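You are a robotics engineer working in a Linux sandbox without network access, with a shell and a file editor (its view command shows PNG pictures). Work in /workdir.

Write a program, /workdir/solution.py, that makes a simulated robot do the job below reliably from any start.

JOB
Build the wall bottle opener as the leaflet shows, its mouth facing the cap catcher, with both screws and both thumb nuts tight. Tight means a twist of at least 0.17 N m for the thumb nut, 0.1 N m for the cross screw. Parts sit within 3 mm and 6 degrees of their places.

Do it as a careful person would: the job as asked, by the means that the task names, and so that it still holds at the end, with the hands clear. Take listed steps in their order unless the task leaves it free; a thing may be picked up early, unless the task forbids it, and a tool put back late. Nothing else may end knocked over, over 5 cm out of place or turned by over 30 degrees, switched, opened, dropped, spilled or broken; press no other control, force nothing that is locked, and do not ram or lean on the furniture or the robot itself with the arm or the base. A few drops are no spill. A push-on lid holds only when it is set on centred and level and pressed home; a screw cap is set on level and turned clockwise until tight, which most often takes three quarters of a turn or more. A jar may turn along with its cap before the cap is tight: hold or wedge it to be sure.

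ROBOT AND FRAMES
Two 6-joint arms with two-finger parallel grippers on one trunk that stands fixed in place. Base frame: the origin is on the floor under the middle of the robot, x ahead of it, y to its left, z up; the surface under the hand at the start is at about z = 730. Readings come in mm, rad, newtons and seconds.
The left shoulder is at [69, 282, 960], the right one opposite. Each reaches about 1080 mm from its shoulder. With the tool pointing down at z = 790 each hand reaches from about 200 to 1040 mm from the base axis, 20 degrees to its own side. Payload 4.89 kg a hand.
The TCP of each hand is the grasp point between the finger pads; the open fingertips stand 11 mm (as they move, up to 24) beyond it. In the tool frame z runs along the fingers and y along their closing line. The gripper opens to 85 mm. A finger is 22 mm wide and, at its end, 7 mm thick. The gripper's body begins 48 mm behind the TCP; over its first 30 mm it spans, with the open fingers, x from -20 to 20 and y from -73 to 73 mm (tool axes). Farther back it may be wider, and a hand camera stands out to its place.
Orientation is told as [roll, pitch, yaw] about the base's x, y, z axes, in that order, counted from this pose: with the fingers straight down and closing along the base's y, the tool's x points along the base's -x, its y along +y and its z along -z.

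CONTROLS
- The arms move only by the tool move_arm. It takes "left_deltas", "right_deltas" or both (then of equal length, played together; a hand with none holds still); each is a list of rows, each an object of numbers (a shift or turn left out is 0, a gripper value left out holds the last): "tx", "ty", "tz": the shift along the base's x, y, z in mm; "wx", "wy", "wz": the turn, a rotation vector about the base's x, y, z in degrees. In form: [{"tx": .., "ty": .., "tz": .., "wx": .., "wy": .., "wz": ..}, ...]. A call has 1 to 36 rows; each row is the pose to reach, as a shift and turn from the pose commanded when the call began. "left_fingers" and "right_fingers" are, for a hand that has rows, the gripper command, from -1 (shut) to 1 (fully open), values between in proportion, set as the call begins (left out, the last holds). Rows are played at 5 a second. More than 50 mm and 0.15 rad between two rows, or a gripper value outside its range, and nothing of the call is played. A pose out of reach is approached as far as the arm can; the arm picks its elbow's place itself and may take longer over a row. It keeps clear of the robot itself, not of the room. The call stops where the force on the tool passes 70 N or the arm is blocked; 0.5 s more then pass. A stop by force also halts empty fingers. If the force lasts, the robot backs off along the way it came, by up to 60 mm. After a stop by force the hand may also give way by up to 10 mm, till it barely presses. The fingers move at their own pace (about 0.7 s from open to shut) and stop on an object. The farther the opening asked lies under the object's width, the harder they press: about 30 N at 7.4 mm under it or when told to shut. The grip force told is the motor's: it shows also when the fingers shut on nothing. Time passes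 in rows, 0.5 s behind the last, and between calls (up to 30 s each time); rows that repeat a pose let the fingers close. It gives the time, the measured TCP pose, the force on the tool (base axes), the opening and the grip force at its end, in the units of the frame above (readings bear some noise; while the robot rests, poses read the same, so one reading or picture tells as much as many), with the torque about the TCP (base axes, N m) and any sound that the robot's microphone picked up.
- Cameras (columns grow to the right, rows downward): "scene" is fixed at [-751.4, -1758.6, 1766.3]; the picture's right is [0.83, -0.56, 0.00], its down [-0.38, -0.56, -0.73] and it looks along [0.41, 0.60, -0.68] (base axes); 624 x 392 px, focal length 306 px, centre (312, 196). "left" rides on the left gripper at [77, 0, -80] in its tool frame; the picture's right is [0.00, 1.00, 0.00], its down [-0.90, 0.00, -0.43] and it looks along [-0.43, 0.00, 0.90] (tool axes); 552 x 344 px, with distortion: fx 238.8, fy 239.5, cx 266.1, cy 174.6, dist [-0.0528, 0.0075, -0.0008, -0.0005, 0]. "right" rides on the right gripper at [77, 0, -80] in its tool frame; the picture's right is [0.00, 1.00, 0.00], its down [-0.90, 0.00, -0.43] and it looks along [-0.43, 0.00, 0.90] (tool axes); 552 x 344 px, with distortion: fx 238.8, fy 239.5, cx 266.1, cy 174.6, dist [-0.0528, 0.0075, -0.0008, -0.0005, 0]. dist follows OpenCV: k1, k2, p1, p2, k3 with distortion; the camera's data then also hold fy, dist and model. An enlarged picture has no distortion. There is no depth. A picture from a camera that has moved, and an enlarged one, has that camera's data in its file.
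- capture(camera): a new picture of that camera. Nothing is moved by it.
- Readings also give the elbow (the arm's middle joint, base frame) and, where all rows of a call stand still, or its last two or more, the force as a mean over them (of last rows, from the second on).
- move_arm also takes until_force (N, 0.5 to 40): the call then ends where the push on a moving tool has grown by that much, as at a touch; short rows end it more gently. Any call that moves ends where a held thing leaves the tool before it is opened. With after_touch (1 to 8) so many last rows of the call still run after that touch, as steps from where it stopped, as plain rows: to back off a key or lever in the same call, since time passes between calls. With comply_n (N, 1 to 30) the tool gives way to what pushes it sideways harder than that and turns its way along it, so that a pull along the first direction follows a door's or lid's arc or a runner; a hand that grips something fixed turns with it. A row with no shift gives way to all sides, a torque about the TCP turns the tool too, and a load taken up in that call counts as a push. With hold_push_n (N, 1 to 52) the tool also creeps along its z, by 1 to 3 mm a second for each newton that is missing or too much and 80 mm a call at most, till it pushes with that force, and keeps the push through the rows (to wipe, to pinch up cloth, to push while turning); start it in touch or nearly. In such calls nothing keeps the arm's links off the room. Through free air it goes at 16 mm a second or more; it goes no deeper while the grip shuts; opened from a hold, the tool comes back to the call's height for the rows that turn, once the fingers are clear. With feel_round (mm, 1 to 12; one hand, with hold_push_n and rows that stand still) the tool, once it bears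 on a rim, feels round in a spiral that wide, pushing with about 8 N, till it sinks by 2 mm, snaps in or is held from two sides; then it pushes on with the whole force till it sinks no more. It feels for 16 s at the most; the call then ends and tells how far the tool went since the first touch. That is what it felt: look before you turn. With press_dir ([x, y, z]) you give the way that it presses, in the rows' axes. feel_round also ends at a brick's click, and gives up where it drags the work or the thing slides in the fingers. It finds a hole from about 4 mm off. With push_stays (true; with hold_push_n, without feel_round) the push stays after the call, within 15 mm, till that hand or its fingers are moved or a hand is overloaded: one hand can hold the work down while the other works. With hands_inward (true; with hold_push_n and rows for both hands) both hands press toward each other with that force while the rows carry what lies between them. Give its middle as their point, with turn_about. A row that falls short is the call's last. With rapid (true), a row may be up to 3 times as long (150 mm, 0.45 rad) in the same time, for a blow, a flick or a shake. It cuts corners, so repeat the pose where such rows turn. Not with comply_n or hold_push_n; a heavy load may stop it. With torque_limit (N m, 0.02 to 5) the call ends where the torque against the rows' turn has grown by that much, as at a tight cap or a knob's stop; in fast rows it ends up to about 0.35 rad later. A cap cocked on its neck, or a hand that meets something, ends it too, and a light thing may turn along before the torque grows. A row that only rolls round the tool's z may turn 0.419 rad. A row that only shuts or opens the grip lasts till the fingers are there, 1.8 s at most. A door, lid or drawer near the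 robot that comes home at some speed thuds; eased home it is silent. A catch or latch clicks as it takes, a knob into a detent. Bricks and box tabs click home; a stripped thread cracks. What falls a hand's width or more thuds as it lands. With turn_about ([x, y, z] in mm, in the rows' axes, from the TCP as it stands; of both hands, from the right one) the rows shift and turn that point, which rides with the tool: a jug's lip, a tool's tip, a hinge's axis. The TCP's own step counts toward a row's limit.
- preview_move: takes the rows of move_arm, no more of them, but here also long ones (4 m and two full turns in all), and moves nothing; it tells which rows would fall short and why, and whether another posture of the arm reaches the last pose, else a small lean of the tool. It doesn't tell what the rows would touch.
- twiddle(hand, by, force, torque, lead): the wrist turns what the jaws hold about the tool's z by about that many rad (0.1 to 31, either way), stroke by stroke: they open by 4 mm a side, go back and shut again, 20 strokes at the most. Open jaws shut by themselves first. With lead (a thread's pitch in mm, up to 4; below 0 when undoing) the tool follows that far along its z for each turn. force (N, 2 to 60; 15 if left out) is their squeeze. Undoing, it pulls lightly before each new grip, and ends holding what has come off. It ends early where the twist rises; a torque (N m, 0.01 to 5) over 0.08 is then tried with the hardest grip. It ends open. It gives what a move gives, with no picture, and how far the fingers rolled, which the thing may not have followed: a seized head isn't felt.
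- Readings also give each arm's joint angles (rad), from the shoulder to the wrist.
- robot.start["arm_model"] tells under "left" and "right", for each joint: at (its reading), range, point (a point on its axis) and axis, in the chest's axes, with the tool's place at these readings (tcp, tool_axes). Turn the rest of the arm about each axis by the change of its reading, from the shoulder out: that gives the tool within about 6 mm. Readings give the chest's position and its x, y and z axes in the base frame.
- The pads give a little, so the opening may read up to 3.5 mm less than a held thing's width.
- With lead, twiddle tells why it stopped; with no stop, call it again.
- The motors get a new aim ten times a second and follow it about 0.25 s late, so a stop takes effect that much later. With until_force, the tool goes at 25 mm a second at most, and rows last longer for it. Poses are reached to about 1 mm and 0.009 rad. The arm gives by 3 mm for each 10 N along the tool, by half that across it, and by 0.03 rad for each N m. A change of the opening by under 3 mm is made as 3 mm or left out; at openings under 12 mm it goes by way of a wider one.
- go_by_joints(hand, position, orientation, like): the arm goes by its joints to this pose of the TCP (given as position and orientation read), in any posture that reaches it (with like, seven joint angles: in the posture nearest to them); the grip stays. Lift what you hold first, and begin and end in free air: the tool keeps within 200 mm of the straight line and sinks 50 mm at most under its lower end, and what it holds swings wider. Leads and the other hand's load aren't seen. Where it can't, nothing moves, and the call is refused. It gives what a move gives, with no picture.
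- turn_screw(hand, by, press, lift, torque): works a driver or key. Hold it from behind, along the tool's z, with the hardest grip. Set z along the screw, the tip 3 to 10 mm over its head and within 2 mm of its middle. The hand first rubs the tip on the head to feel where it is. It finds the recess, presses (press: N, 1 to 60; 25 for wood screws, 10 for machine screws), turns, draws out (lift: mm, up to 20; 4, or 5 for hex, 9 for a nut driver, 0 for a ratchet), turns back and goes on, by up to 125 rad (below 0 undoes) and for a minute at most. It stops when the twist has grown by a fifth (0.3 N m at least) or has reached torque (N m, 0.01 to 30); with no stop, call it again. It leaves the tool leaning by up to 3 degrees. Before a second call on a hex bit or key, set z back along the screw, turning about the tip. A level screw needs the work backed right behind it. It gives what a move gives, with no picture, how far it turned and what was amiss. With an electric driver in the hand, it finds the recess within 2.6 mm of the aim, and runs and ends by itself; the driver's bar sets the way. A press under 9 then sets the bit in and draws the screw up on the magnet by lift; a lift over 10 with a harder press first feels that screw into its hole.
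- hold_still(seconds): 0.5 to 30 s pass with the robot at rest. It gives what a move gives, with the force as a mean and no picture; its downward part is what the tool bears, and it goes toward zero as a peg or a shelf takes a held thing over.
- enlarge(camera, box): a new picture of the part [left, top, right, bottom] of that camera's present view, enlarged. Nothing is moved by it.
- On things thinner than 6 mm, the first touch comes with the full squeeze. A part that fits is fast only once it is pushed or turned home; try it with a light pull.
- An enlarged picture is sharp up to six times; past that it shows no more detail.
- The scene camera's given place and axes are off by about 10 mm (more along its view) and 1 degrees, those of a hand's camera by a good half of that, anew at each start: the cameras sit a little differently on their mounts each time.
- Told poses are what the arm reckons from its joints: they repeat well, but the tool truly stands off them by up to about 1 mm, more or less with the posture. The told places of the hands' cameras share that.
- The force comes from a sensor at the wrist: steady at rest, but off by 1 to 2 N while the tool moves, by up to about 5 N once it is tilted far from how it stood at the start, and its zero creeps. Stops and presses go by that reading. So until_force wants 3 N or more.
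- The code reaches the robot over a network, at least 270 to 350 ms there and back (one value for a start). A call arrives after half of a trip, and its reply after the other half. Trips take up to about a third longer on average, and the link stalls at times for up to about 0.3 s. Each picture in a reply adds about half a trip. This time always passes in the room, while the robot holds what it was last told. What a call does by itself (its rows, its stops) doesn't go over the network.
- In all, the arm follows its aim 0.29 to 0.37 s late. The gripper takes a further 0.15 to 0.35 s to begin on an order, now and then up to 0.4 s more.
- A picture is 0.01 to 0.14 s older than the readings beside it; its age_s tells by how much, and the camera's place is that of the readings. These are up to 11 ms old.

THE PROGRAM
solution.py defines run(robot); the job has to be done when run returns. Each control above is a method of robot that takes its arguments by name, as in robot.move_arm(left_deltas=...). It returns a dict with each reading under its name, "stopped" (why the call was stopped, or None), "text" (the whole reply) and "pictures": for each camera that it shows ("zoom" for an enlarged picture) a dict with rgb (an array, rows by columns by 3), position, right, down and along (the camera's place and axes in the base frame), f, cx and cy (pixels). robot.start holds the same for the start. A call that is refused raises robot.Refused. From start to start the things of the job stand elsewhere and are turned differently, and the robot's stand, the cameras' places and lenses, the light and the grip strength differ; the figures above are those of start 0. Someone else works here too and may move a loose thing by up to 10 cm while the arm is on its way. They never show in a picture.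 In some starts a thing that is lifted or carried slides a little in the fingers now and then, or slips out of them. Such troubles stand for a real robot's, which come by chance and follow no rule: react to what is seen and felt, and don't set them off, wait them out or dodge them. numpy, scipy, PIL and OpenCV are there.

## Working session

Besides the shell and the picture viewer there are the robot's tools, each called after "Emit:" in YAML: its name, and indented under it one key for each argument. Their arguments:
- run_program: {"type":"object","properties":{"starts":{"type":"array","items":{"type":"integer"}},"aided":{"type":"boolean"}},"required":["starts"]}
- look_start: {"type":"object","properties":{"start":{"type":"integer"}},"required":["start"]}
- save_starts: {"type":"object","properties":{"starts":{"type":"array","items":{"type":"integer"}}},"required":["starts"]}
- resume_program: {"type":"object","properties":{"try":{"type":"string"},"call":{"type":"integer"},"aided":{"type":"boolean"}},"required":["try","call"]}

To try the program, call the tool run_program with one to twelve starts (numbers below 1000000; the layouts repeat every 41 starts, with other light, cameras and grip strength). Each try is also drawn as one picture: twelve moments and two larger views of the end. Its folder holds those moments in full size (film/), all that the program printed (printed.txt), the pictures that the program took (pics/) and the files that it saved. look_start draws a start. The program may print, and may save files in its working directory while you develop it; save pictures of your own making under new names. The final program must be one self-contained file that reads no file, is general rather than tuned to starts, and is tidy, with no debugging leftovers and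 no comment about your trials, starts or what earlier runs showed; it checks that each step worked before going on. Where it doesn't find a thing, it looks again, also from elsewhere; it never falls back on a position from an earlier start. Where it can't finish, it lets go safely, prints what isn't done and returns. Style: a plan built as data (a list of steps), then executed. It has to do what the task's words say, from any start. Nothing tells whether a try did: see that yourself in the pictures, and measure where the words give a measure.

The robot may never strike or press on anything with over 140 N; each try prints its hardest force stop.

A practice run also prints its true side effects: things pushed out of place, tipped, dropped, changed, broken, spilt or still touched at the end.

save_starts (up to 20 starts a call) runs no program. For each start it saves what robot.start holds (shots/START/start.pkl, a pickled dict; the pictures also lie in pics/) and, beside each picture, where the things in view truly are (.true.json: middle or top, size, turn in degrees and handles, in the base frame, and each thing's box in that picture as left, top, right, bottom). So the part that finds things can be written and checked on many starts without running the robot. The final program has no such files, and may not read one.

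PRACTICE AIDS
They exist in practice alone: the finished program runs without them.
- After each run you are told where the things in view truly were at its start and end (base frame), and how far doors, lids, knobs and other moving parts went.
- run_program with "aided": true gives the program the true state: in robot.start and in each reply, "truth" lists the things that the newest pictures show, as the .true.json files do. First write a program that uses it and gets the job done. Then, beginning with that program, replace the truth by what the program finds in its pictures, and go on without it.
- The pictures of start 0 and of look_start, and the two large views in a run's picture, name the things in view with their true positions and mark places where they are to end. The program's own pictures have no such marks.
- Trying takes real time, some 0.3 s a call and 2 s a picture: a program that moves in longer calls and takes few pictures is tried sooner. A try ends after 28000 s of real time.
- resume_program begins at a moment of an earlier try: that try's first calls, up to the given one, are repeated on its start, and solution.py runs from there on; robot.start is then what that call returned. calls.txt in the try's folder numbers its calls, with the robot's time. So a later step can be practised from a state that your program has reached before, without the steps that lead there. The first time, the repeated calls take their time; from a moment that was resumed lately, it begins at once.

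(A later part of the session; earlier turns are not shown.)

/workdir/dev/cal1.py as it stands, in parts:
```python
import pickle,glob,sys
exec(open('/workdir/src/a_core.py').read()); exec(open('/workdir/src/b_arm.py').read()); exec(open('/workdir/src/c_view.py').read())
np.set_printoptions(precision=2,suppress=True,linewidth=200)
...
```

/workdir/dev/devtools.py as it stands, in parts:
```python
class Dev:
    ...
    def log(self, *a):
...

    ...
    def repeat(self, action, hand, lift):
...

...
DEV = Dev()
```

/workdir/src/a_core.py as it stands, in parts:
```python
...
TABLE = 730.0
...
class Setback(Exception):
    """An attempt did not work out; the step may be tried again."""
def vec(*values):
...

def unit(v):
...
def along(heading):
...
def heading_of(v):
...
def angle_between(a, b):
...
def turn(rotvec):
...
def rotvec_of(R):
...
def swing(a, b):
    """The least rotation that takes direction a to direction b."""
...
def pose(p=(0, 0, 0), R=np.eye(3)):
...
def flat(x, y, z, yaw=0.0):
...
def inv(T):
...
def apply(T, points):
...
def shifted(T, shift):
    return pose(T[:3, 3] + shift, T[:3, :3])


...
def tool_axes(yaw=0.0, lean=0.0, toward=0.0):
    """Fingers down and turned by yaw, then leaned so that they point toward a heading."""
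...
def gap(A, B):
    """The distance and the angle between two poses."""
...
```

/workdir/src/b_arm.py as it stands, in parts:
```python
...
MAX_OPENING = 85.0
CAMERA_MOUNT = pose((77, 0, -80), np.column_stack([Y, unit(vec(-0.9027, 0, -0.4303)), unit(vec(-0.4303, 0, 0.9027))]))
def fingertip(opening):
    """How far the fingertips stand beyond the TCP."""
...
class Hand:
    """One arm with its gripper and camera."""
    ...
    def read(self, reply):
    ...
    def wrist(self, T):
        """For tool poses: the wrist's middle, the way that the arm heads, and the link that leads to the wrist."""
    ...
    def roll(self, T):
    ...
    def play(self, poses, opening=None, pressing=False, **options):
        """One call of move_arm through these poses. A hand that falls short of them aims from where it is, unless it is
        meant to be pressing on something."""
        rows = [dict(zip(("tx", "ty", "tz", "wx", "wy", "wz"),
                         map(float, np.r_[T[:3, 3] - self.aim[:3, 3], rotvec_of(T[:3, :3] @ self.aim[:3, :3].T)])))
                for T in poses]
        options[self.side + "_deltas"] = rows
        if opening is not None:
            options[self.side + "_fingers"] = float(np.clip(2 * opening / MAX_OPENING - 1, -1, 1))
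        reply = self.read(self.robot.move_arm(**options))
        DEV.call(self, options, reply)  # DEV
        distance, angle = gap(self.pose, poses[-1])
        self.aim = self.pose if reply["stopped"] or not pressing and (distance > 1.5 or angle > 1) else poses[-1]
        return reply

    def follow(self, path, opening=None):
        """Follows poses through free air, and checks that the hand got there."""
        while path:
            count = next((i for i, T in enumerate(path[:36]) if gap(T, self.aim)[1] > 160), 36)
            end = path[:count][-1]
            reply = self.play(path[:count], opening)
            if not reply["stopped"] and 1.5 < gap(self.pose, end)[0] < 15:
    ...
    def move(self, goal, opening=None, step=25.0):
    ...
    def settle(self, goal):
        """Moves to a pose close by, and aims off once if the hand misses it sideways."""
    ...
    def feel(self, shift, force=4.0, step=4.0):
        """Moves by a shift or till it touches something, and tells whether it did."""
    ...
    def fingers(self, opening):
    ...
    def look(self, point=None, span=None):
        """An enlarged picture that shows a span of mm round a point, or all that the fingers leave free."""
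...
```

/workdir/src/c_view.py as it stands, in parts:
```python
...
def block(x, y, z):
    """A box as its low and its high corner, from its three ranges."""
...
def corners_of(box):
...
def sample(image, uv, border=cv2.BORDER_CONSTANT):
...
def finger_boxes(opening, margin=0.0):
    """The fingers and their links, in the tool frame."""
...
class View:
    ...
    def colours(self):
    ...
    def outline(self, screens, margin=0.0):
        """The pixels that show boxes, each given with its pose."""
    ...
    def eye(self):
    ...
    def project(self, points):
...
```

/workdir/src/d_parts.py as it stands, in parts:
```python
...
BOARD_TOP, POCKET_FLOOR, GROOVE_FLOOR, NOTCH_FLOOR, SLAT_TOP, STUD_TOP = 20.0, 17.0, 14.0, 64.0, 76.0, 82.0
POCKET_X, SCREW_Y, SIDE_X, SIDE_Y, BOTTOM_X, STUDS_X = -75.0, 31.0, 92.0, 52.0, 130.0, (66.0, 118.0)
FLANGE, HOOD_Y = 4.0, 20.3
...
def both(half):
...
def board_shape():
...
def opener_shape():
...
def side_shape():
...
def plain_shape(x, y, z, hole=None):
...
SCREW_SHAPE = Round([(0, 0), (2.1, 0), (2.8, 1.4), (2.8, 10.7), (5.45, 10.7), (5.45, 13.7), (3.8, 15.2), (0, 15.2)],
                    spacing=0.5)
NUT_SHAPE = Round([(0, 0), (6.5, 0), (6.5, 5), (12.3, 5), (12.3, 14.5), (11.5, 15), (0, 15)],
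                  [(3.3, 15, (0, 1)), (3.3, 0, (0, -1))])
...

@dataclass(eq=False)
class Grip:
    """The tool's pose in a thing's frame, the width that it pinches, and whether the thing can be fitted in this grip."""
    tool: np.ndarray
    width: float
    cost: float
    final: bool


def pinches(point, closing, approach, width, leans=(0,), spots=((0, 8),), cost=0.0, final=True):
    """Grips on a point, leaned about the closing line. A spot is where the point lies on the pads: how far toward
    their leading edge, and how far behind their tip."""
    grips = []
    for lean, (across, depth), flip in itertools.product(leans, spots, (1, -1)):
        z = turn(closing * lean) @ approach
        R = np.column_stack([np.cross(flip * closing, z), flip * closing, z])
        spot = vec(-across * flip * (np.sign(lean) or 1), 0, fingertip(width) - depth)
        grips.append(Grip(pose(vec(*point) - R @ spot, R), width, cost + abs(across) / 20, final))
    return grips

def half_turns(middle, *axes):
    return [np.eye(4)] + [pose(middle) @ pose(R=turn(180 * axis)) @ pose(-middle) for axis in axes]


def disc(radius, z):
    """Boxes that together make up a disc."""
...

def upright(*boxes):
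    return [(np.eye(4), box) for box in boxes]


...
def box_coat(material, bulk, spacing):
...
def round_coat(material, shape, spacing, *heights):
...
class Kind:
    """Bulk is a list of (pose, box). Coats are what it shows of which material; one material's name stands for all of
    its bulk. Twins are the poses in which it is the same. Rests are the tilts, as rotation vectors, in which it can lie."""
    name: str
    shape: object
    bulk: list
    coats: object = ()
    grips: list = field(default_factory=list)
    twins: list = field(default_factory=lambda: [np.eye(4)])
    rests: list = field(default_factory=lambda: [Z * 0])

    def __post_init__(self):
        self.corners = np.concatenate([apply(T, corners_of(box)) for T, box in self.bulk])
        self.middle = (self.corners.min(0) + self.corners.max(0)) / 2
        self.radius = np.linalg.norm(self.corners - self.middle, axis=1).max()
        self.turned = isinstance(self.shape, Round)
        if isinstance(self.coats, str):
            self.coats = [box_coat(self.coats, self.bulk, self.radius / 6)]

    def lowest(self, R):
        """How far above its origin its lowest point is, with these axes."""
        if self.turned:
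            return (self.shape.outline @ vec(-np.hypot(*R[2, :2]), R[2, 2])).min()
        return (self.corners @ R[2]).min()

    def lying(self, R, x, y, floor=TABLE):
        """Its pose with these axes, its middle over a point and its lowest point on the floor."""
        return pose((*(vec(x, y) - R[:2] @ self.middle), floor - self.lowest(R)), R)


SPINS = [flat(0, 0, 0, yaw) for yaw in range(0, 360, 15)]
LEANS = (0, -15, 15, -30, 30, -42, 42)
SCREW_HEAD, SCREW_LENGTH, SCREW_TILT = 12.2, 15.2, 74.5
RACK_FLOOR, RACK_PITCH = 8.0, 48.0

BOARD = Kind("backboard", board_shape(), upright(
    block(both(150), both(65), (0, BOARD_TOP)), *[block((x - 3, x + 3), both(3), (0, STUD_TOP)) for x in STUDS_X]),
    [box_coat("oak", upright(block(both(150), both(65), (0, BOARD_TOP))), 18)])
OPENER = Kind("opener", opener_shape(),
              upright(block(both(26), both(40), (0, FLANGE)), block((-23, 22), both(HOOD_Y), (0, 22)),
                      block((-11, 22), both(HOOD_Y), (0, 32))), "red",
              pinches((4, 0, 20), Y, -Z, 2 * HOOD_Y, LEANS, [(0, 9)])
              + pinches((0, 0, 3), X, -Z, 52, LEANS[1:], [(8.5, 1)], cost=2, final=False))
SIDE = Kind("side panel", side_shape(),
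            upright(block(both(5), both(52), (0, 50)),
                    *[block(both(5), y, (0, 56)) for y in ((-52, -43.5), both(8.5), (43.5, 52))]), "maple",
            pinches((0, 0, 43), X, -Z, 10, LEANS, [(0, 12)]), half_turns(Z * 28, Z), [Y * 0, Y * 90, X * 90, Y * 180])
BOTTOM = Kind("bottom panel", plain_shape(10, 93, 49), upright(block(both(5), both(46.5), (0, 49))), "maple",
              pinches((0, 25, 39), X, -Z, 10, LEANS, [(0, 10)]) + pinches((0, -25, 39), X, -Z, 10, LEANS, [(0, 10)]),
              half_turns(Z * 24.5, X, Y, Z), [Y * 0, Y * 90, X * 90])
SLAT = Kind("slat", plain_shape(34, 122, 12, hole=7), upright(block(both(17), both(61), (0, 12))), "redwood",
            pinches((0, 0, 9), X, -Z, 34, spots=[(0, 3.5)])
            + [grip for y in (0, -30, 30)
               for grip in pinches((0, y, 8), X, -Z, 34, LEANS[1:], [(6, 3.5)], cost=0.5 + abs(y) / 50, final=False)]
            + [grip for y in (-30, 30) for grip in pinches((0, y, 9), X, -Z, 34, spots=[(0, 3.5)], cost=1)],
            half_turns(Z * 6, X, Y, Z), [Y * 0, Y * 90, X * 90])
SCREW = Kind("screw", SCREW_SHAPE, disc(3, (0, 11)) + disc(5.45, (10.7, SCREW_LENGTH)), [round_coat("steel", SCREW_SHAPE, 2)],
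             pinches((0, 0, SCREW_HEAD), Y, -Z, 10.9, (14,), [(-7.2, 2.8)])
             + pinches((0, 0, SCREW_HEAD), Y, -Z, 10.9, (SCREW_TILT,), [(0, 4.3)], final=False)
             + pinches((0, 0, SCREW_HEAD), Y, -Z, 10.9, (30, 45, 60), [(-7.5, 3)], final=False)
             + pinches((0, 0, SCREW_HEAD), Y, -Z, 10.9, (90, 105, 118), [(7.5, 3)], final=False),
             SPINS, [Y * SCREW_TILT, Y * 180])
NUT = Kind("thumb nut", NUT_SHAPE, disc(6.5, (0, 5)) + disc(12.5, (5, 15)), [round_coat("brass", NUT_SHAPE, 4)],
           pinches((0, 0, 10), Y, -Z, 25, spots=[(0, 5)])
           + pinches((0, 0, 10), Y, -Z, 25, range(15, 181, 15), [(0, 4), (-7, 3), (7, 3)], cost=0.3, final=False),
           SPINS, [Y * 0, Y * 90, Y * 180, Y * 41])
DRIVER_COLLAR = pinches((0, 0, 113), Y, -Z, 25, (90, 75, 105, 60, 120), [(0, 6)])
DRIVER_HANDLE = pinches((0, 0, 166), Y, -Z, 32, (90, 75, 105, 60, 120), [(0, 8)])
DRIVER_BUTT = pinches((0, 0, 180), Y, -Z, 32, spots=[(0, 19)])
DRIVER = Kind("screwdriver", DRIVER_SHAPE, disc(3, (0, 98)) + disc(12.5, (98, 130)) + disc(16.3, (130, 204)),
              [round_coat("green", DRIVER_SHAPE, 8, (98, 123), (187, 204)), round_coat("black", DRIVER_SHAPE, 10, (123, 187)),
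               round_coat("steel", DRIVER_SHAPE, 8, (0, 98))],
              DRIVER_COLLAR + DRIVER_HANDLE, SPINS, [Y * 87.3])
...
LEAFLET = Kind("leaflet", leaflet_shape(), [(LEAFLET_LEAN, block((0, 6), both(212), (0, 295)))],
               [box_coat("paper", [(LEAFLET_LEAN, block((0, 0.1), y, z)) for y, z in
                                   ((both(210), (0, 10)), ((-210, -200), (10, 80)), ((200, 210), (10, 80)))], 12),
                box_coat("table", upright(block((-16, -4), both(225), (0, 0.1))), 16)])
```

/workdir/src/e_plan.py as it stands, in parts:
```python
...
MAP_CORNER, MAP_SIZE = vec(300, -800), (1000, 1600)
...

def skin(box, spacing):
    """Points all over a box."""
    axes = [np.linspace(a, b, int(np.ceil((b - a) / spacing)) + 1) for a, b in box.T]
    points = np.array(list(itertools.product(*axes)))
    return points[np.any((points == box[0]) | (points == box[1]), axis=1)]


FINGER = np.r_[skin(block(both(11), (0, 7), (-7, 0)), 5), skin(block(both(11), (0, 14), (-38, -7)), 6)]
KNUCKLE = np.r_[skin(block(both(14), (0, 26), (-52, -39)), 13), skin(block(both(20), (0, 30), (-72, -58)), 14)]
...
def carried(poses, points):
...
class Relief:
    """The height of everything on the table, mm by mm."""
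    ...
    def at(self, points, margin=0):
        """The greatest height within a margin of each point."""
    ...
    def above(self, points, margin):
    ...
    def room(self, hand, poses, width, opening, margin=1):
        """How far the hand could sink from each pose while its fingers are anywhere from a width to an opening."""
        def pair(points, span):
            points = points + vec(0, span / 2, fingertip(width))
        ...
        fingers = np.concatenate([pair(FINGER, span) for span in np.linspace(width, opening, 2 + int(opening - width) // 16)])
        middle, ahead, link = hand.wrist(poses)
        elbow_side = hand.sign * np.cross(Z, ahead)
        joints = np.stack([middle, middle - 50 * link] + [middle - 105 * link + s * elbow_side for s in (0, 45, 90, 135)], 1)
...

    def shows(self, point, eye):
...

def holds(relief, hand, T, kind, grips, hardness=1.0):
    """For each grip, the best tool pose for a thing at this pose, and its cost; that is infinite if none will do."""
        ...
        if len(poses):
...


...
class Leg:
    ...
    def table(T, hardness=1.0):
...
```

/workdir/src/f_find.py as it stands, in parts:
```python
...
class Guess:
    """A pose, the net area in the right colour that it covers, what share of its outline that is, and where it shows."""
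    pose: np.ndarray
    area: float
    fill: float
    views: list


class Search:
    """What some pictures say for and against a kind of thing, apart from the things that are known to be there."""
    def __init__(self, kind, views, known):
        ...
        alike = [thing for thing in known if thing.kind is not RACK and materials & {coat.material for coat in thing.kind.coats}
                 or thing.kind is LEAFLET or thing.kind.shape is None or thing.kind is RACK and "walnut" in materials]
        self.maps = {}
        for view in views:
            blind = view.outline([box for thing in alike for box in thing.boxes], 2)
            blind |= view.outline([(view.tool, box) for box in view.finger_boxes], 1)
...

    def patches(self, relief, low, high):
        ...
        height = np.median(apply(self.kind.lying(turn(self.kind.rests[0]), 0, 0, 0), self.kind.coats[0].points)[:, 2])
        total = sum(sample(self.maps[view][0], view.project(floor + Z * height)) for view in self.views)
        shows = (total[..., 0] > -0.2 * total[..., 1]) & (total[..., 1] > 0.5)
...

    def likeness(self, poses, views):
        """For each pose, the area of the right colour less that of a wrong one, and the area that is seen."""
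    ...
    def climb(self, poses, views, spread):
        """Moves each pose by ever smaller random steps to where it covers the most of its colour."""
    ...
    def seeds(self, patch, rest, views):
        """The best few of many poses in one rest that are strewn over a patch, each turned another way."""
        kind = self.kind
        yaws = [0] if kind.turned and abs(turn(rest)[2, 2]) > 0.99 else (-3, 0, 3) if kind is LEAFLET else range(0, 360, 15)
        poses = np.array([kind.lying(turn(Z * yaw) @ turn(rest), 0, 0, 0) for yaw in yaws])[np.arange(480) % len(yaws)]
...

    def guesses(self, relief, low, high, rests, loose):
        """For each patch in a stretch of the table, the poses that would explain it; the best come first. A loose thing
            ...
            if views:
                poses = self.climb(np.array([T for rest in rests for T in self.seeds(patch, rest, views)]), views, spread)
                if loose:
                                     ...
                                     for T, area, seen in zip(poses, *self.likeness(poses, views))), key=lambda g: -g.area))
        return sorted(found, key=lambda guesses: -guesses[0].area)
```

```bash
cd /workdir; python3 - <<'E'
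s=open('src/d_parts.py').read()
s=s.replace('''def half_turns(''','''def all_round(size, closing, approach, cost):
    """Grips across a board of this size from every side, none so deep that the board would meet the palm."""
    grips = []
    for angle in np.arange(0, 360, 22.5):
        way = turn(closing * angle) @ approach
        point = Z * size[2] / 2 - way * max(np.abs(way) @ size / 2 - 25, 0)
        grips += pinches(point, closing, way, closing @ size, spots=[(0, 8)], cost=cost, final=False)
    return grips


def by_the_edges(size, closing, face, offsets, cost):
    """Grips across a board that lies on either face, on the lower corners of the pads."""
    return [grip for way in (face, -face) for offset in offsets
            for grip in pinches(Z * size[2] / 2 + Y * offset + way * (face @ size / 2 - 3.5), closing, -way, closing @ size,
                                LEANS, [(6, 3.5)], cost + abs(offset) / 50, final=False)]


def half_turns(''')
s=s.replace('''    its bulk. Twins are the poses in which it is the same. Rests are the tilts, as rotation vectors, in which it can lie."""''',
'''    its bulk. Twins are the poses in which it is the same. Rests are the tilts, as rotation vectors, in which it can lie,
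    and topples are tilts from which it drops into the first rest."""''')
s=s.replace('''    rests: list = field(default_factory=lambda: [Z * 0])
''','''    rests: list = field(default_factory=lambda: [Z * 0])
    topples: list = field(default_factory=list)
''')
s=s.replace('''        self.turned = isinstance(self.shape, Round)
''','''        self.turned = isinstance(self.shape, Round)
        self.skin = np.concatenate([apply(T, skin(box, 9)) for T, box in self.bulk])
''')
s=s.replace('''def upright(''','''def skin(box, spacing):
    """Points all over a box."""
    axes = [np.linspace(a, b, int(np.ceil((b - a) / spacing)) + 1) for a, b in box.T]
    points = np.array(list(itertools.product(*axes)))
    return points[np.any((points == box[0]) | (points == box[1]), axis=1)]


def upright(''')
a=s.index('SPINS = ['); b=s.index('DRIVER_COLLAR = ')
s=s[:a]+'''SPINS = [flat(0, 0, 0, yaw) for yaw in range(0, 360, 15)]
LEANS = (0, -15, 15, -30, 30, -45, 45)
SCREW_HEAD, SCREW_LENGTH, SCREW_TILT = 12.2, 15.2, 74.5
RACK_FLOOR, RACK_PITCH = 8.0, 48.0
SIDE_SIZE, BOTTOM_SIZE, SLAT_SIZE = vec(10, 104, 56), vec(10, 93, 49), vec(34, 122, 12)

BOARD = Kind("backboard", board_shape(), upright(
    block(both(150), both(65), (0, BOARD_TOP)), *[block((x - 3, x + 3), both(3), (0, STUD_TOP)) for x in STUDS_X]),
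    [box_coat("oak", upright(block(both(150), both(65), (0, BOARD_TOP))), 18)])
OPENER = Kind("opener", opener_shape(),
              upright(block(both(26), both(40), (0, FLANGE)), block((-23, 22), both(HOOD_Y), (0, 22)),
                      block((-11, 22), both(HOOD_Y), (0, 32))), "red",
              pinches((4, 0, 20), Y, -Z, 2 * HOOD_Y, LEANS, [(0, 9)])
              + pinches((0, 0, 3), X, -Z, 52, LEANS[1:], [(8.5, 1)], cost=2, final=False)
              + pinches((0, 0, 2), X, -Z, 52, range(90, 271, 15), [(0, 8)], cost=2, final=False)
              + pinches((6, 0, 20), Y, -Z, 2 * HOOD_Y, (-60, -75, 60, 75), [(0, 6)], cost=1, final=False),
              rests=[Y * 0, X * 127, X * -127, Y * 180, Y * 98], topples=[X * 60, X * -60])
SIDE = Kind("side panel", side_shape(),
            upright(block(both(5), both(52), (0, 50)),
                    *[block(both(5), y, (0, 56)) for y in ((-52, -43.5), both(8.5), (43.5, 52))]), "maple",
            pinches((0, 0, 35), X, -Z, 10, LEANS[:3], [(0, 12)]) + pinches((0, 0, 41), X, -Z, 10, LEANS, [(0, 11)], cost=0.4)
            + all_round(SIDE_SIZE, X, -Z, 1) + by_the_edges(SIDE_SIZE, Z, X, [0], 0)
            + by_the_edges(vec(10, 104, 50), Z, X, [-26, 26], 0.5),
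            half_turns(Z * 28, Z), [Y * 0, Y * 90, X * 90])
BOTTOM = Kind("bottom panel", plain_shape(*BOTTOM_SIZE), upright(block(both(5), both(46.5), (0, 49))), "maple",
              [grip for y in (-25, 25) for grip in pinches((0, y, 35), X, -Z, 10, LEANS, [(0, 11)])]
              + all_round(BOTTOM_SIZE, X, -Z, 1) + by_the_edges(BOTTOM_SIZE, Z, X, [0, -25, 25], 0),
              half_turns(Z * 24.5, X, Y, Z), [Y * 0, Y * 90, X * 90])
SLAT = Kind("slat", plain_shape(*SLAT_SIZE, hole=7), upright(block(both(17), both(61), (0, 12))), "redwood",
            [grip for y in (0, -30, 30) for grip in pinches((0, y, 9), X, -Z, 34, spots=[(0, 3.5)], cost=abs(y) / 30)]
            + by_the_edges(SLAT_SIZE, X, Z, [0, -25, 25, -48, 48], 0.5) + all_round(SLAT_SIZE, Z, X, 1),
            half_turns(Z * 6, X, Y, Z), [Y * 0, Y * 90, X * 90])
SCREW = Kind("screw", SCREW_SHAPE, disc(3, (0, 11)) + disc(5.45, (10.7, SCREW_LENGTH)), [round_coat("steel", SCREW_SHAPE, 2)],
             pinches((0, 0, SCREW_HEAD), Y, -Z, 10.9, (14,), [(-7.2, 2.8)])
             + pinches((0, 0, SCREW_HEAD), Y, -Z, 10.9, (SCREW_TILT,), [(0, 4.3)], final=False)
             + pinches((0, 0, SCREW_HEAD), Y, -Z, 10.9, (30, 45, 60), [(-7.5, 3)], final=False)
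             + pinches((0, 0, SCREW_HEAD), Y, -Z, 10.9, (90, 105, 118), [(7.5, 3)], final=False)
             + pinches((0, 0, SCREW_HEAD + 0.6), Y, -Z, 10.9, (135, 150), [(9, 1.2)], cost=1, final=False)
             + pinches((0, 0, 2.8), Y, -Z, 5.6, (120, 135, 150, 180), [(6, 3)], cost=1, final=False)
             + pinches((0, 0, 7.8), turn(Y * -SCREW_TILT) @ X, turn(Y * -SCREW_TILT) @ -Z, 15.7, LEANS, [(7.5, 2)], 2, False),
             SPINS, [Y * SCREW_TILT, Y * 180])
NUT = Kind("thumb nut", NUT_SHAPE, disc(6.5, (0, 5)) + disc(12.5, (5, 15)), [round_coat("brass", NUT_SHAPE, 4)],
           pinches((0, 0, 10), Y, -Z, 25, spots=[(0, 5)])
           + pinches((0, 0, 10), Y, -Z, 25, range(15, 181, 15), [(0, 4), (-7, 3), (7, 3)], cost=0.3, final=False),
           SPINS, [Y * 0, Y * 90, Y * 180, Y * 41])
'''+s[b:]
open('src/d_parts.py','w').write(s)

s=open('src/e_plan.py').read()
a=s.index('@dataclass(eq=False)\nclass Thing'); b=s.index('FINGER = ')
s=s[:a]+'''@dataclass(eq=False)
class Thing:
    """Its place, in the board's frame, is set once it is fitted. Of a lost thing the pose is only where it last was."""
    kind: Kind
    pose: np.ndarray
    place: np.ndarray = None
    lost: bool = False

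    @property
    def middle(self):
        return apply(self.pose, self.kind.middle)

    @property
    def boxes(self):
        return [(self.pose @ T, box) for T, box in self.kind.bulk]


'''+s[b:]
s=s[:s.index('def holds(')]+'''def way_in(tool):
    """The way that the fingers come down on a thing: as steeply as they can without moving along their closing line."""
    closing = tool[..., :3, 1]
    return unit(closing * closing[..., 2:] - Z)


def holds(relief, hand, T, kind, grips, hardness=1.0, leeway=0.0, shunned=()):
    """For each grip, the best tool pose for a thing at this pose, and its cost; that is infinite if none will do.
    Shunned tool poses have failed before."""
    poses = T @ np.array(kind.twins)[:, None] @ np.array([grip.tool for grip in grips])
    widths, skew = np.array([grip.width for grip in grips]), np.abs(poses[..., 2, 1])
    usable = (skew < (0.3 if kind.turned else 0.8)) & (poses[..., 2, 2] < -0.4)
    usable[usable] = hand.reaches(poses[usable], -leeway) & hand.reaches(shifted(poses[usable], Z * 70), -leeway)
    costs = np.full(usable.shape, np.inf)
    for width in set(widths[usable.any(0)]):
        chosen = usable & (widths == width)
        chosen[chosen] = relief.room(hand, poses[chosen], width, width + 6) > 0.3 - leeway
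        for back in (12, 30):
            askew = chosen & (skew > 0.3)
            chosen[askew] = relief.room(hand, shifted(poses[askew], -back * way_in(poses[askew])), width, width + 6) > 0
        tools = poses[chosen]
        costs[chosen] = (hardness * (np.degrees(np.arccos(np.clip(-tools[:, 2, 2], -1, 1))) / 45) ** 2 + 10 * skew[chosen]
                         + 0.8 * (relief.room(hand, tools, width, width + 9, margin=3) < 0)
                         + 0.5 * ~hand.reaches(tools, 25) + 0.4 * (hand.roll(tools) / 170) ** 2)
    for tool in shunned:
        costs += 2 * (np.abs((poses - tool)[..., :3, :] * (40, 40, 40, 1)).max((-1, -2)) < 8)
    best = costs.argmin(0), np.arange(len(grips))
    return costs[best] + [grip.cost / 2 for grip in grips], poses[best]


def hold_costs(relief, hands, T, kind, **options):
    costs, poses = zip(*[holds(relief, hand, T, kind, kind.grips, **options) for hand in hands])
    return np.array(costs), np.array(poses)


@dataclass
class Leg:
    """One carry: by this hand in this grip, from a tool pose to a stop on the table or, with no stop, to its goal."""
    hand: Hand
    grip: Grip
    tool: np.ndarray
    stop: np.ndarray


def next_leg(relief, hands, thing, finish, stops, shunned=()):
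    """The first carry of the cheapest way to get a thing into a grip for its job, or None. Finish is what the job costs
    with each hand in each grip. Stops are pairs of the pose in which it is let go and the pose in which it then lies."""
    kind, stop_cost = thing.kind, 2.5
    first, tools = hold_costs(relief, hands, thing.pose, kind, shunned=shunned)
    options = [(first + finish, None)]
    if np.isfinite(first.min()) and (first + finish).min() > first.min() + finish.min() + stop_cost:
        arrive = np.array([hold_costs(relief, hands, T, kind)[0] for T, _ in stops])
        leave = np.array([costs if T is then else hold_costs(relief, hands, then, kind)[0]
                          for costs, (T, then) in zip(arrive, stops)])
        onward, between = (leave + finish).min((1, 2)), (leave[:, None] + arrive[None]).min((2, 3))
        for _ in range(2):
            onward = np.minimum(onward, (between + onward + stop_cost).min(1))
        options += [(first + costs + stop_cost + rest, T) for (T, _), costs, rest in zip(stops, arrive, onward)]
    costs, stop = min(options, key=lambda option: option[0].min())
    h, g = np.unravel_index(costs.argmin(), costs.shape)
    return Leg(hands[h], kind.grips[g], tools[h, g], stop) if np.isfinite(costs.min()) else None


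def rake(relief, hand, thing, anchor, distance):
    """A way to draw a point of a thing toward a hand with shut fingers: its cost, the tool's pose behind the thing and
    its shift. The relief is without the thing."""
    alone, floor = Relief([thing]), thing.pose[2, 3] + thing.kind.lowest(thing.pose[:3, :3])
    outward, options = heading_of(anchor - hand.base), [(np.inf, None, None)]
    for aside, lean, yaw in itertools.product((0, -30, 30, -60, 60, -90, 90), (0, 12, 24, 36, 45), (0, 90, -90)):
        way, R = -along(outward + aside), tool_axes(outward + aside + yaw, lean, outward)
        lowest = ((corners_of(block(both(11), both(7), (0, fingertip(0))))) @ R[2]).min()
        start = pose(np.r_[(anchor - fingertip(0) * R[:, 2])[:2], floor + 1.5 - lowest], R)
        behind = shifted(start[None], -np.outer(np.arange(6, thing.kind.radius + 40, 3), way))
        start = behind[np.argmax(alone.room(hand, behind, 0, 0, margin=3) > -1.4 + floor - TABLE)]
        path = shifted(start[None], np.outer(np.arange(-3, distance + 25, 4), way))
        if (hand.reaches(path).all() and hand.reaches(shifted(start, Z * 70))
                and min(relief.room(hand, path, 0, 0).min(), alone.room(hand, start[None], 0, 0)[0]) > 0.5):
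            options.append(((lean / 30) ** 2 + (aside / 45) ** 2 + (yaw == 0) / 3, start, way * (distance + 5)))
    return min(options, key=lambda option: option[0])
'''
s=s.replace('''        middle, ahead, link = hand.wrist(poses)
        elbow_side''','''        if len(poses) == 0:
            return np.zeros(0)
        middle, ahead, link = hand.wrist(poses)
        elbow_side''')
open('src/e_plan.py','w').write(s)
s=open('src/a_core.py').read()
s=s.replace('''    return pose(T[:3, 3] + shift, T[:3, :3])''','''    """A pose, or a stack of them, moved by a shift or by a stack of shifts."""
    return T + np.asarray(shift)[..., :, None].repeat(4, -1).take([0, 1, 2, 0], -2) * SHIFT_PART''')
s=s.replace('''    """A pose, or a stack of them, moved by a shift or by a stack of shifts."""
    return T + np.asarray(shift)[..., :, None].repeat(4, -1).take([0, 1, 2, 0], -2) * SHIFT_PART''','''    """A pose, or a stack of them, moved by a shift or by a stack of shifts."""
    change = np.zeros(np.shape(shift)[:-1] + (4, 4))
    change[..., :3, 3] = shift
    return T + change''')
open('src/a_core.py','w').write(s)

s=open('src/b_arm.py').read()
s=s.replace('''        self.aim = self.pose if reply["stopped"] or not pressing and (distance > 1.5 or angle > 1) else poses[-1]
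        return reply
''','''        self.aim = self.pose if reply["stopped"] or not pressing and (distance > 1.5 or angle > 1) else poses[-1]
        if self.load and "left the tool" in (reply["stopped"] or ""):
            self.lose()
        return reply

    def lose(self):
        thing, thing.pose, thing.lost, self.load = self.load.thing, self.pose @ self.load.held, True, None
        raise Setback(f"the {thing.kind.name} slipped out of the fingers")
''').replace("        thing, thing.pose, thing.lost, self.load = self.load.thing, self.pose @ self.load.held, True, None\n        raise Setback(f\"the {thing.kind.name} slipped",
"        load, self.load = self.load, None\n        load.thing.pose, load.thing.lost = self.pose @ load.held, True\n        raise Setback(f\"the {load.thing.kind.name} slipped")
open('src/b_arm.py','w').write(s)
E
cat > src/g_bench.py <<'E'


# ---------------------------------------------------------------------------------------------------------------------
# The bench: where things are, and how the hands move over them, look at them, take them and put them down
# ---------------------------------------------------------------------------------------------------------------------

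WORK_AREA = vec(380, -540), vec(1180, 540)
OVERVIEW = [(540, 380, 0), (720, 380, 0), (840, 380, 14), (820, 130, 14), (720, 130, 0), (540, 130, 0)]
MEETING = vec(580, 0, 940)


@dataclass
class Load:
    thing: Thing
    grip: Grip
    held: np.ndarray


def level(T):
    """The same pose of a turned thing, spun about its axis till its y is level."""
    axis = T[:3, 2]
    y = unit(np.cross(Z, axis)) if abs(axis[2]) < 0.9999 else unit(np.cross(axis, X))
    return pose(T[:3, 3], np.column_stack([np.cross(y, axis), y, axis]))


def nearest_twin(kind, T, goal):
    """The pose that is the same as the goal for this kind and takes the least turn from a pose."""
    if kind.turned:
        return pose(goal[:3, 3], swing(T[:3, 2], goal[:3, 2]) @ T[:3, :3])
    return min((goal @ twin for twin in kind.twins), key=lambda twin: gap(twin, T)[1])


def misfit(kind, T, goal):
    """How far the corners of a thing are, at the most, beside and above or below where they belong."""
    off = apply(T, kind.corners) - apply(nearest_twin(kind, T, goal), kind.corners)
    return np.linalg.norm(off[:, :2], axis=1).max(), np.abs(off[:, 2]).max()


class Bench:
    def __init__(self, robot):
        self.robot = robot
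        self.hands = [Hand(robot, "left"), Hand(robot, "right")]
        self.things, self.shunned = [], []
        self.driver_home, self.driver_passes = None, []

    def all(self, kind):
        return [thing for thing in self.things if thing.kind is kind]

    @property
    def board(self):
        return self.all(BOARD)[0]

    def other(self, hand):
        return self.hands[hand is self.hands[0]]

    def update(self):
        """What is fitted goes with the board, and what is held with its hand."""
        for thing in self.things:
            if thing.place is not None:
                thing.pose = self.board.pose @ thing.place
        for hand in self.hands:
            if hand.load:
                hand.load.thing.pose = hand.pose @ hand.load.held

    def standing(self, *without):
        """What is known to stand on the table."""
        self.update()
        without += tuple(hand.load.thing for hand in self.hands if hand.load)
        return [thing for thing in self.things if thing not in without and not thing.lost
                and not (thing.place is not None and self.board in without)]

    def relief(self, *without):
        return Relief(self.standing(*without))

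    # Moving about

    def lift_for(self, hand, poses, relief, opening, cruise=36.0):
        """How much higher than each pose the hand and its load have to be to pass over everything that is known, and at
        a cruising height over the table."""
        poses = np.array(poses)
        spans = sorted((hand.opening, hand.opening if opening is None else opening))
        room = relief.room(hand, poses, *spans, margin=8) - 12
        lowest = poses[:, 2, 3] + 24 * poses[:, 2, 2] - 11
        if hand.load:
            points = carried(poses @ hand.load.held, hand.load.thing.kind.skin)
            room = np.minimum(room, relief.above(points, 8) - 12)
            lowest = np.minimum(lowest, points[..., 2].min(1))
        return -np.minimum(room, lowest - TABLE - cruise)

    def travel(self, hand, goal, opening=None):
        """Goes to a pose while the other hand waits aside."""
        if not self.other(hand).load:
            self.park(self.other(hand))
        self.cross(hand, goal, opening)

    def park(self, hand):
        rest = pose((450, 470 * hand.sign, 1000), tool_axes())
        if gap(hand.aim, rest)[0] > 10:
            self.cross(hand, rest)

    def cross(self, hand, goal, opening=None):
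        """Goes up, across and down to a pose, if need be by way of a point nearer to the shoulder."""
        relief, start = self.relief(), hand.aim
        middle = (start[:3, 3] + goal[:3, 3]) / 2
        toward_base = unit((hand.base - middle) * vec(1, 1, 0))
        detours = [middle + toward_base * distance + Z * 40 for distance in (0, 100, 200, -100)]
        for via in [[]] + [[pose(p, tool_axes(hand.heading(p)))] for p in detours]:
            stages = [start] + via + [goal]
            line = np.array([start] + [T for a, b in zip(stages, stages[1:]) for T in hand.between(a, b, 9, 2)])
            away = np.min([np.linalg.norm(line[:, :2, 3] - end[:2, 3], axis=1) for end in (start, goal)], axis=0)
            lift = self.lift_for(hand, line, relief, opening, np.clip(away - 10, 36, 100))
            floor = ndimage.maximum_filter1d((line[:, 2, 3] + lift) * (lift > 0), 9)
            floor = np.minimum(np.maximum.accumulate(floor), np.maximum.accumulate(floor[::-1])[::-1])
            line = shifted(line, np.outer(np.maximum(floor - line[:, 2, 3], 0), Z))
            if hand.reaches(line, -3).all():
                break
        else:
            raise Setback(f"the {hand.side} hand has no way there")
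        corners = [line[0], *line[4:-1:4], line[-1]]
        across = [T for a, b in zip(corners, corners[1:]) for T in hand.between(a, b, 48, 8.2)]
        rise = hand.between(start, line[0], 20) + [line[0]] if gap(start, line[0])[0] > 1 else []
        sink = [line[-1]] * 2 + hand.between(line[-1], goal, 20) if gap(goal, line[-1])[0] > 1 else []
        if rise and opening is not None:
            hand.follow(rise)
            rise = []
        hand.follow(rise + across + sink, opening)

    # Looking

    def fit(self, thing, views, slack, reaches=(5, 3, 2, 1, 0.7), start=None, about=None, lens_slack=(0,) * 6):
        """Fits a thing to pictures, leaving out what other things hide. The slack counts about the base's axes through
        the thing's middle, unless a frame is given."""
        self.update()
        start = thing.pose if start is None else start
        middle = apply(start, thing.kind.middle)
        near = [other for other in self.things if other is not thing and other.kind is not LEAFLET and not other.lost
                and np.linalg.norm(other.middle - middle) < other.kind.radius + thing.kind.radius + 80]
        for view in views:
            view.screens = [(T, [box]) for other in near for T, box in other.boxes]
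            view.screens += [(hand.pose, finger_boxes(hand.opening, 3)) for hand in self.hands
                             if hand.load and hand.load.thing is thing and hand is not view.hand]
        about = pose(middle) if about is None else about
        result = fit(views, thing.kind.shape, start, slack, reaches, about, lens_slack)
        DEV.fit(thing, views, start, result)  # DEV
        return result

    def overview(self):
        """Pictures of the whole table."""
        views = []
        for hand in (hand for hand in self.hands if not hand.load):
            for x, y, lean in OVERVIEW:
                self.travel(hand, pose((x, y * hand.sign, 1060), tool_axes(0, lean)), MAX_OPENING)
                views.append(hand.look())
            if hand.table_colour is None:
                near = [views[-6], views[-5], views[-2], views[-1]]
                hand.table_colour = np.median([view.colours[::4, ::4] for view in near], axis=(0, 1, 2))
        return views

    def vantages(self, hand, point, span, relief):
        """Tool poses from which the camera sees a point, the best first."""
        heading, found = hand.heading(point), []
        for yaw, lean, offset, extra in itertools.product(range(-135, 136, 45), (0, 15, 30, 42), (25, -20), (0, 45, 100)):
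            R = tool_axes(heading + yaw, lean, heading)
            T = pose(point - R @ vec(offset, 0, 65 + 0.35 * span + extra), R)
            found.append((lean / 20 + abs(yaw) / 150 + extra / 40 + (offset < 0) / 2, T))
        poses = np.array([T for _, T in sorted(found, key=lambda pair: pair[0])])
        poses = poses[hand.reaches(poses, 5)]
        poses = poses[relief.room(hand, poses, 85, 85, margin=8) > 12]
        return sorted(poses, key=lambda T: not relief.shows(point, apply(T, CAMERA_MOUNT[:3, 3])))

    def look_at(self, point, span, thing=None):
        """Two pictures, from two sides, of a place or of a thing that is thought to be there."""
        relief = self.relief(thing)
        point = np.r_[point[:2], max(point[2], relief.at(point) + 2)]
        for hand in sorted((hand for hand in self.hands if not hand.load), key=lambda h: np.linalg.norm(point - h.base)):
            poses = self.vantages(hand, point, span, relief)
            sights = [apply(T, CAMERA_MOUNT[:3, 3]) - point for T in poses]
            if len(poses) > 1:
                views = []
                for T in (next((T for T, s in zip(poses, sights) if angle_between(s, sights[0]) > 24), poses[-1]), poses[0]):
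                    self.travel(hand, T, MAX_OPENING)
                    views.append(hand.look(point, span))
                return views
        return []

    def sightings(self, thing, views, area=WORK_AREA):
        """Rough poses at which pictures from afar seem to show a thing, the likeliest first."""
        known = self.standing(thing)
        return [guesses for guesses in Search(thing.kind, views, known).guesses(Relief(known), *area, loose=False)
                if guesses[0].fill > 0.1]

    def spot(self, thing, views):
        """Finds roughly where a thing lies in pictures of the whole table, or else counts it as lost."""
        sightings = self.sightings(thing, views)
        if sightings and thing.kind is SCREW:
            thing.pose = sightings[0][0].pose
        elif sightings:
            fits = [(self.fit(thing, guess.views, (8, 8, 0, 0, 0, 6), (8, 5, 3, 2, 1.5, 1), guess.pose), guess.area)
                    for guess in sightings[0][:3]]
            thing.pose = max(fits, key=lambda pair: pair[0].support + pair[1] / fits[0][1])[0].pose
        thing.lost = not sightings

    def whereabouts(self, thing):
        """Where a thing may be: where it was, round about there, or anywhere on the table."""
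        kind, last = thing.kind, thing.middle
        if not thing.lost:
            yield thing.pose
        thing.lost, reach = True, 200 + kind.radius
        views = self.look_at(np.r_[last[:2], TABLE], 300 + kind.radius)
        yield from (guesses[0].pose for guesses in self.sightings(thing, views, (last[:2] - reach, last[:2] + reach))[:3])
        yield from (guesses[0].pose for guesses in self.sightings(thing, self.overview())[:6])

    def inspect(self, thing, hints=()):
        """Finds just how a loose thing lies. Hints are further poses in which it may be."""
        tried = []
        for T in self.whereabouts(thing):
            middle = apply(T, thing.kind.middle)
            if sum(np.linalg.norm(middle - p) < 8 for p in tried) < 2:
                tried.append(middle)
                if self.recognise(thing, T, hints):
                    return
        raise Setback(f"the {thing.kind.name} is not to be found")

    def recognise(self, thing, rough, hints):
        """Looks closely at a thing that is thought to lie at a rough pose, and tells whether it is there."""
        kind, middle = thing.kind, apply(rough, thing.kind.middle)
        views = self.look_at(middle, 2 * kind.radius + 40, thing)
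        known = self.standing(thing)
        for other in known:
            if other.place is None and np.linalg.norm(other.middle - middle) < other.kind.radius + kind.radius + 25:
                seen = self.fit(other, views, (1.5, 1.5, 0, 0, 0, 1), (3, 2, 1, 0.7))
                other.pose = seen.pose if seen.support > 0.5 and seen.count > 30 else other.pose
        search, reach = Search(kind, views, self.standing(thing)), kind.radius + 15
        guesses = sum(search.guesses(Relief(known), middle[:2] - reach, middle[:2] + reach, loose=kind is not BOARD)[:2], [])
        guesses = [guess for guess in guesses if guess.area >= 0.6 * max(guesses[0].area, 0)]
        starts = [(T, True) for T in (rough, *hints) if np.linalg.norm(apply(T, kind.middle) - middle) < reach]
        for resting, count in ((True, 7), (False, 3)):
            starts += [(guess.pose, resting) for guess in guesses if guess.resting == resting][:count]
        reaches, found = np.clip(kind.radius / 5, 2.5, 6) * vec(1, 0.7, 0.45, 0.3, 0.2) + 0.15, []
        for start, resting in starts:
            seen = self.fit(thing, views, (4, 4, 0.5, 0, 0, 15) if resting else (4, 4, 4, 10, 10, 15), reaches, start)
            T = shifted(seen.pose, Z * resting * (start[2, 3] - seen.pose[2, 3]))
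            area, shown = search.likeness(T[None], views)[:, 0] if views else (0, 0)
            found.append((seen.support + 0.4 * area / max(shown, 1) + 0.07 * resting, seen.support, area / max(shown, 1), T))
        _, support, fill, T = max(found, key=lambda entry: entry[0])
        DEV.recognised(self, thing, views, found, starts)  # DEV
        if support < 0.35 or fill < 0.1:
            return False
        thing.pose, thing.lost = level(T) if kind.turned else T, False
        return True

    def calibrate(self, hand, first):
        """Finds how the camera sits on its hand, from pictures of the board from several sides, and how far the hand
        stands off from the table's height or from where the first hand has seen the board."""
        board = self.board
        middle = board.middle * vec(1, 1, 0) + Z * (TABLE + 150)
        while not hand.reaches(pose(middle + Z * 90, tool_axes(hand.heading(middle))), 10):
            middle += 10 * unit((hand.base - middle) * vec(1, 1, 0))
        heading, views, results = hand.heading(middle), [], []
        for lift, yaw, lean in ((90, 0, 0), (0, -110, 0), (0, 0, 22), (0, 110, 0)):
            T = pose(middle + Z * lift - 2 * lean * along(heading), tool_axes(heading + yaw, lean, heading))
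            self.travel(hand, T, MAX_OPENING)
            views.append(hand.look(apply(board.pose, Z * BOARD_TOP), 270))
        for shift in (0 * Z, 10 * Z, -10 * Z, 6 * X, -6 * X, 6 * Y, -6 * Y):
            for yaw in (0, 180) if first else (0,):
                for view in views:
                    view.frame = view.tool @ CAMERA_MOUNT @ pose(shift)
                seen = self.fit(board, views, (6, 6, 1.5, 0, 0, 5), (10, 8, 6, 4, 3, 2, 2, 1.5, 1, 0.7, 0.7),
                                board.pose @ flat(0, 0, 0, yaw), lens_slack=(6, 6, 9, 0.7, 0.7, 0.7))
                results.append((seen.support, seen.pose, inv(views[0].tool @ CAMERA_MOUNT) @ views[0].frame))
            support, T, lens_error = max(results, key=lambda result: result[0])
            if support > 0.88:
                break
        offset = Z * (T[2, 3] - TABLE) if first else T[:3, 3] - board.pose[:3, 3]
        DEV.log("lens", hand.side, support, len(results), lens_error[:3, 3], rotvec_of(lens_error[:3, :3]), offset)  # DEV
        if support < 0.6 or np.linalg.norm(offset) > 6:
            raise Setback("the board is not where it was seen")
        hand.lens_error, hand.offset = lens_error, hand.offset + offset
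        hand.pose, hand.aim, board.pose = shifted(hand.pose, -offset), shifted(hand.aim, -offset), shifted(T, -offset)

    # Taking and putting down

    def free_spots(self, kind, count=2):
        """Places on the table that both hands reach and that have the most room round them."""
        room = cv2.distanceTransform((self.relief().heights <= TABLE).astype(np.uint8), cv2.DIST_L2, 3)
        spots = [(room[tuple((vec(x, y) - MAP_CORNER).astype(int))], vec(x, y))
                 for x in range(500, 801, 20) for y in range(-340, 341, 20)]
        chosen = []
        for _, p in sorted(spots, key=lambda s: 0.1 * np.linalg.norm(s[1] - (600, 0)) - min(s[0], kind.radius + 100)):
            if len(chosen) < count and all(np.linalg.norm(p - q) > 160 for q in chosen):
                chosen.append(p)
        return chosen

    def stops(self, kind):
        """Poses in which a thing can be let go on the table, each with the pose in which it then lies."""
        stops = []
        for spot in self.free_spots(kind):
            for tilt, rest in [(rest, rest) for rest in kind.rests] + [(tilt, kind.rests[0]) for tilt in kind.topples]:
                for heading in [0] if kind.spins(tilt) else range(0, 360, 45):
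                    T = kind.lying(turn(Z * heading) @ turn(tilt), *spot)
                    stops.append((T, T if tilt is rest else kind.lying(turn(Z * heading) @ turn(rest), *spot)))
        return stops

    def take(self, hand, thing, grip, tool):
        """Picks a thing up with the tool at this pose, after a last look at it from just above."""
        kind, relief, way = thing.kind, self.relief(thing), way_in(tool)
        heights = np.arange(25, 200, 3)
        height = heights[np.argmax(self.lift_for(hand, shifted(tool, -np.outer(heights, way)), self.relief(), MAX_OPENING) <= 0)]
        self.travel(hand, shifted(tool, -way * height), MAX_OPENING)
        seen = self.fit(thing, [hand.look(thing.middle, 2 * kind.radius + 16)], (3, 3, 0.2, 0, 0, 5), (4, 2.5, 1.5, 1, 0.6))
        self.shunned.append(tool)
        if seen.count > 15 and seen.support < 0.3 or np.linalg.norm(apply(seen.pose, kind.middle) - thing.middle) > 5:
            raise Setback(f"the {kind.name} is not where it was seen")
        change = shifted(seen.pose, Z * (thing.pose[2, 3] - seen.pose[2, 3])) @ inv(thing.pose)
        thing.pose, tool = change @ thing.pose, change @ tool
        opening = next((grip.width + spare for spare in (14, 10)
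                        if relief.room(hand, tool[None], grip.width, grip.width + spare, margin=3)[0] > 0), grip.width + 6)
        hand.follow([shifted(tool, -way * height)] * 4, opening)
        hand.settle(shifted(tool, -way * (height - 10)))
        if hand.feel(way * (way @ (tool[:3, 3] - hand.pose[:3, 3])), force=5, step=5):
            if way @ (tool[:3, 3] - hand.pose[:3, 3]) > 3:
                raise Setback(f"the fingers met something above the {kind.name}")
            hand.move(shifted(hand.aim, -way))
        self.grasp(hand, thing, grip)
        self.shunned.pop()
        hand.move(shifted(hand.aim, Z * 25), step=10)
        self.check_load(hand)

    def grasp(self, hand, thing, grip):
        """Shuts the fingers, which centre the thing between them."""
        before = hand.opening
        hand.fingers(0)
        DEV.log("grasp", thing.kind.name, hand.side, "opening", hand.opening, "of", grip.width, "force", hand.force)  # DEV
        if abs(hand.opening + 0.5 - grip.width) > min(3.2, grip.width / 3):
            hand.fingers(before)
            raise Setback(f"the fingers missed the {thing.kind.name}")
        held = inv(hand.pose) @ thing.pose
        ideal = min((inv(twin @ grip.tool) for twin in thing.kind.twins), key=lambda T: gap(T, held)[1])
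        pinched = apply(inv(ideal), vec(0, 0, fingertip(grip.width) - 6))
        R = swing(held[:3, :3] @ ideal[1, :3], Y) @ held[:3, :3]
        hand.load = Load(thing, grip, pose(apply(held, pinched) * vec(1, 0, 1) - R @ pinched, R))
        thing.place = None

    def check_load(self, hand):
        """Makes sure that the hand still has its load, and finds how it sits in the fingers, where it may have slid."""
        load = hand.load
        kind = load.thing.kind
        if hand.opening < 2:
            hand.lose()
        if hand.opening < load.grip.width - 4.5:
            raise Setback(f"the {kind.name} has twisted in the fingers")
        self.update()
        views = [hand.look(load.thing.middle, 2 * kind.radius + 10)]
        if kind is DRIVER and load.grip in DRIVER_BUTT:
            views.append(hand.look(load.thing.pose[:3, 3] + 15 * load.thing.pose[:3, 2], 60))
        pads = hand.pose @ pose(Z * (fingertip(load.grip.width) - 6))
        seen = self.fit(load.thing, views, (0.5, 0.5, 0.3, 0.5, 1, 0.5), (1, 0.7, 0.5, 0.5), about=pads)
        slides = [(0, 0, 0, 0)] + [(*(2 * along(a)), angle) for a in (0, 90, 180, 270) for angle in (-8, 8)]
        for x, z, _, angle in slides + [(0, 0, 0, angle) for angle in (-18, 18, -30, 30)]:
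            start = pads @ pose((x, 0, z), turn(Y * angle)) @ inv(pads) @ load.thing.pose
            other = self.fit(load.thing, views, (2, 0.5, 2, 0.7, 4, 0.7), (3, 2, 1.5, 1, 0.6, 0.5), start, pads)
            seen = other if other.support > seen.support + (0.15 if angle else 0.08) and other.count > 0.7 * seen.count else seen
            if seen.support > 0.55:
                break
        load.held = inv(hand.pose) @ seen.pose
        self.update()

    def face(self, hand, poses, hardness=1.0):
        """Chooses the pose to which the load is best brought in its present grip, and the way round; None if there is none."""
        load, relief = hand.load, self.relief()
        grip = Grip(inv(load.held), load.grip.width, 0, True)
        options = [(*holds(relief, hand, T, load.thing.kind, [grip], hardness, leeway=2), T) for T in poses]
        costs, tools, T = min(options, key=lambda option: option[0][0])
        if np.isinf(costs[0]):
            return None
        load.held = inv(tools[0]) @ T
        return T

    def let_go(self, hand, spare=8.0):
        load, hand.load = hand.load, None
        load.thing.pose = hand.pose @ load.held
        hand.fingers(load.grip.width + spare)
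        hand.move(shifted(hand.aim, -35 * way_in(hand.aim)), step=12)

    def lay(self, hand, wanted=None):
        """Puts the load down on the table: at the pose that is wanted if it can, or else wherever it can."""
        kind = hand.load.thing.kind
        T = None if wanted is None else self.face(hand, [wanted])
        T = self.face(hand, [T for T, _ in self.stops(kind)]) if T is None else T
        if T is None:
            T = kind.lying(tool_axes(hand.heading(MEETING)) @ hand.load.held[:3, :3], *self.free_spots(kind)[0])
        self.travel(hand, shifted(T @ inv(hand.load.held), Z * 24))
        hand.feel(-Z * 29, force=3.5, step=4)
        self.let_go(hand)

    def shove(self, thing, anchors, distance, hands=None):
        """Draws a thing nearer, by one of some points on it, with the fingertips behind it."""
        relief = self.relief(thing)
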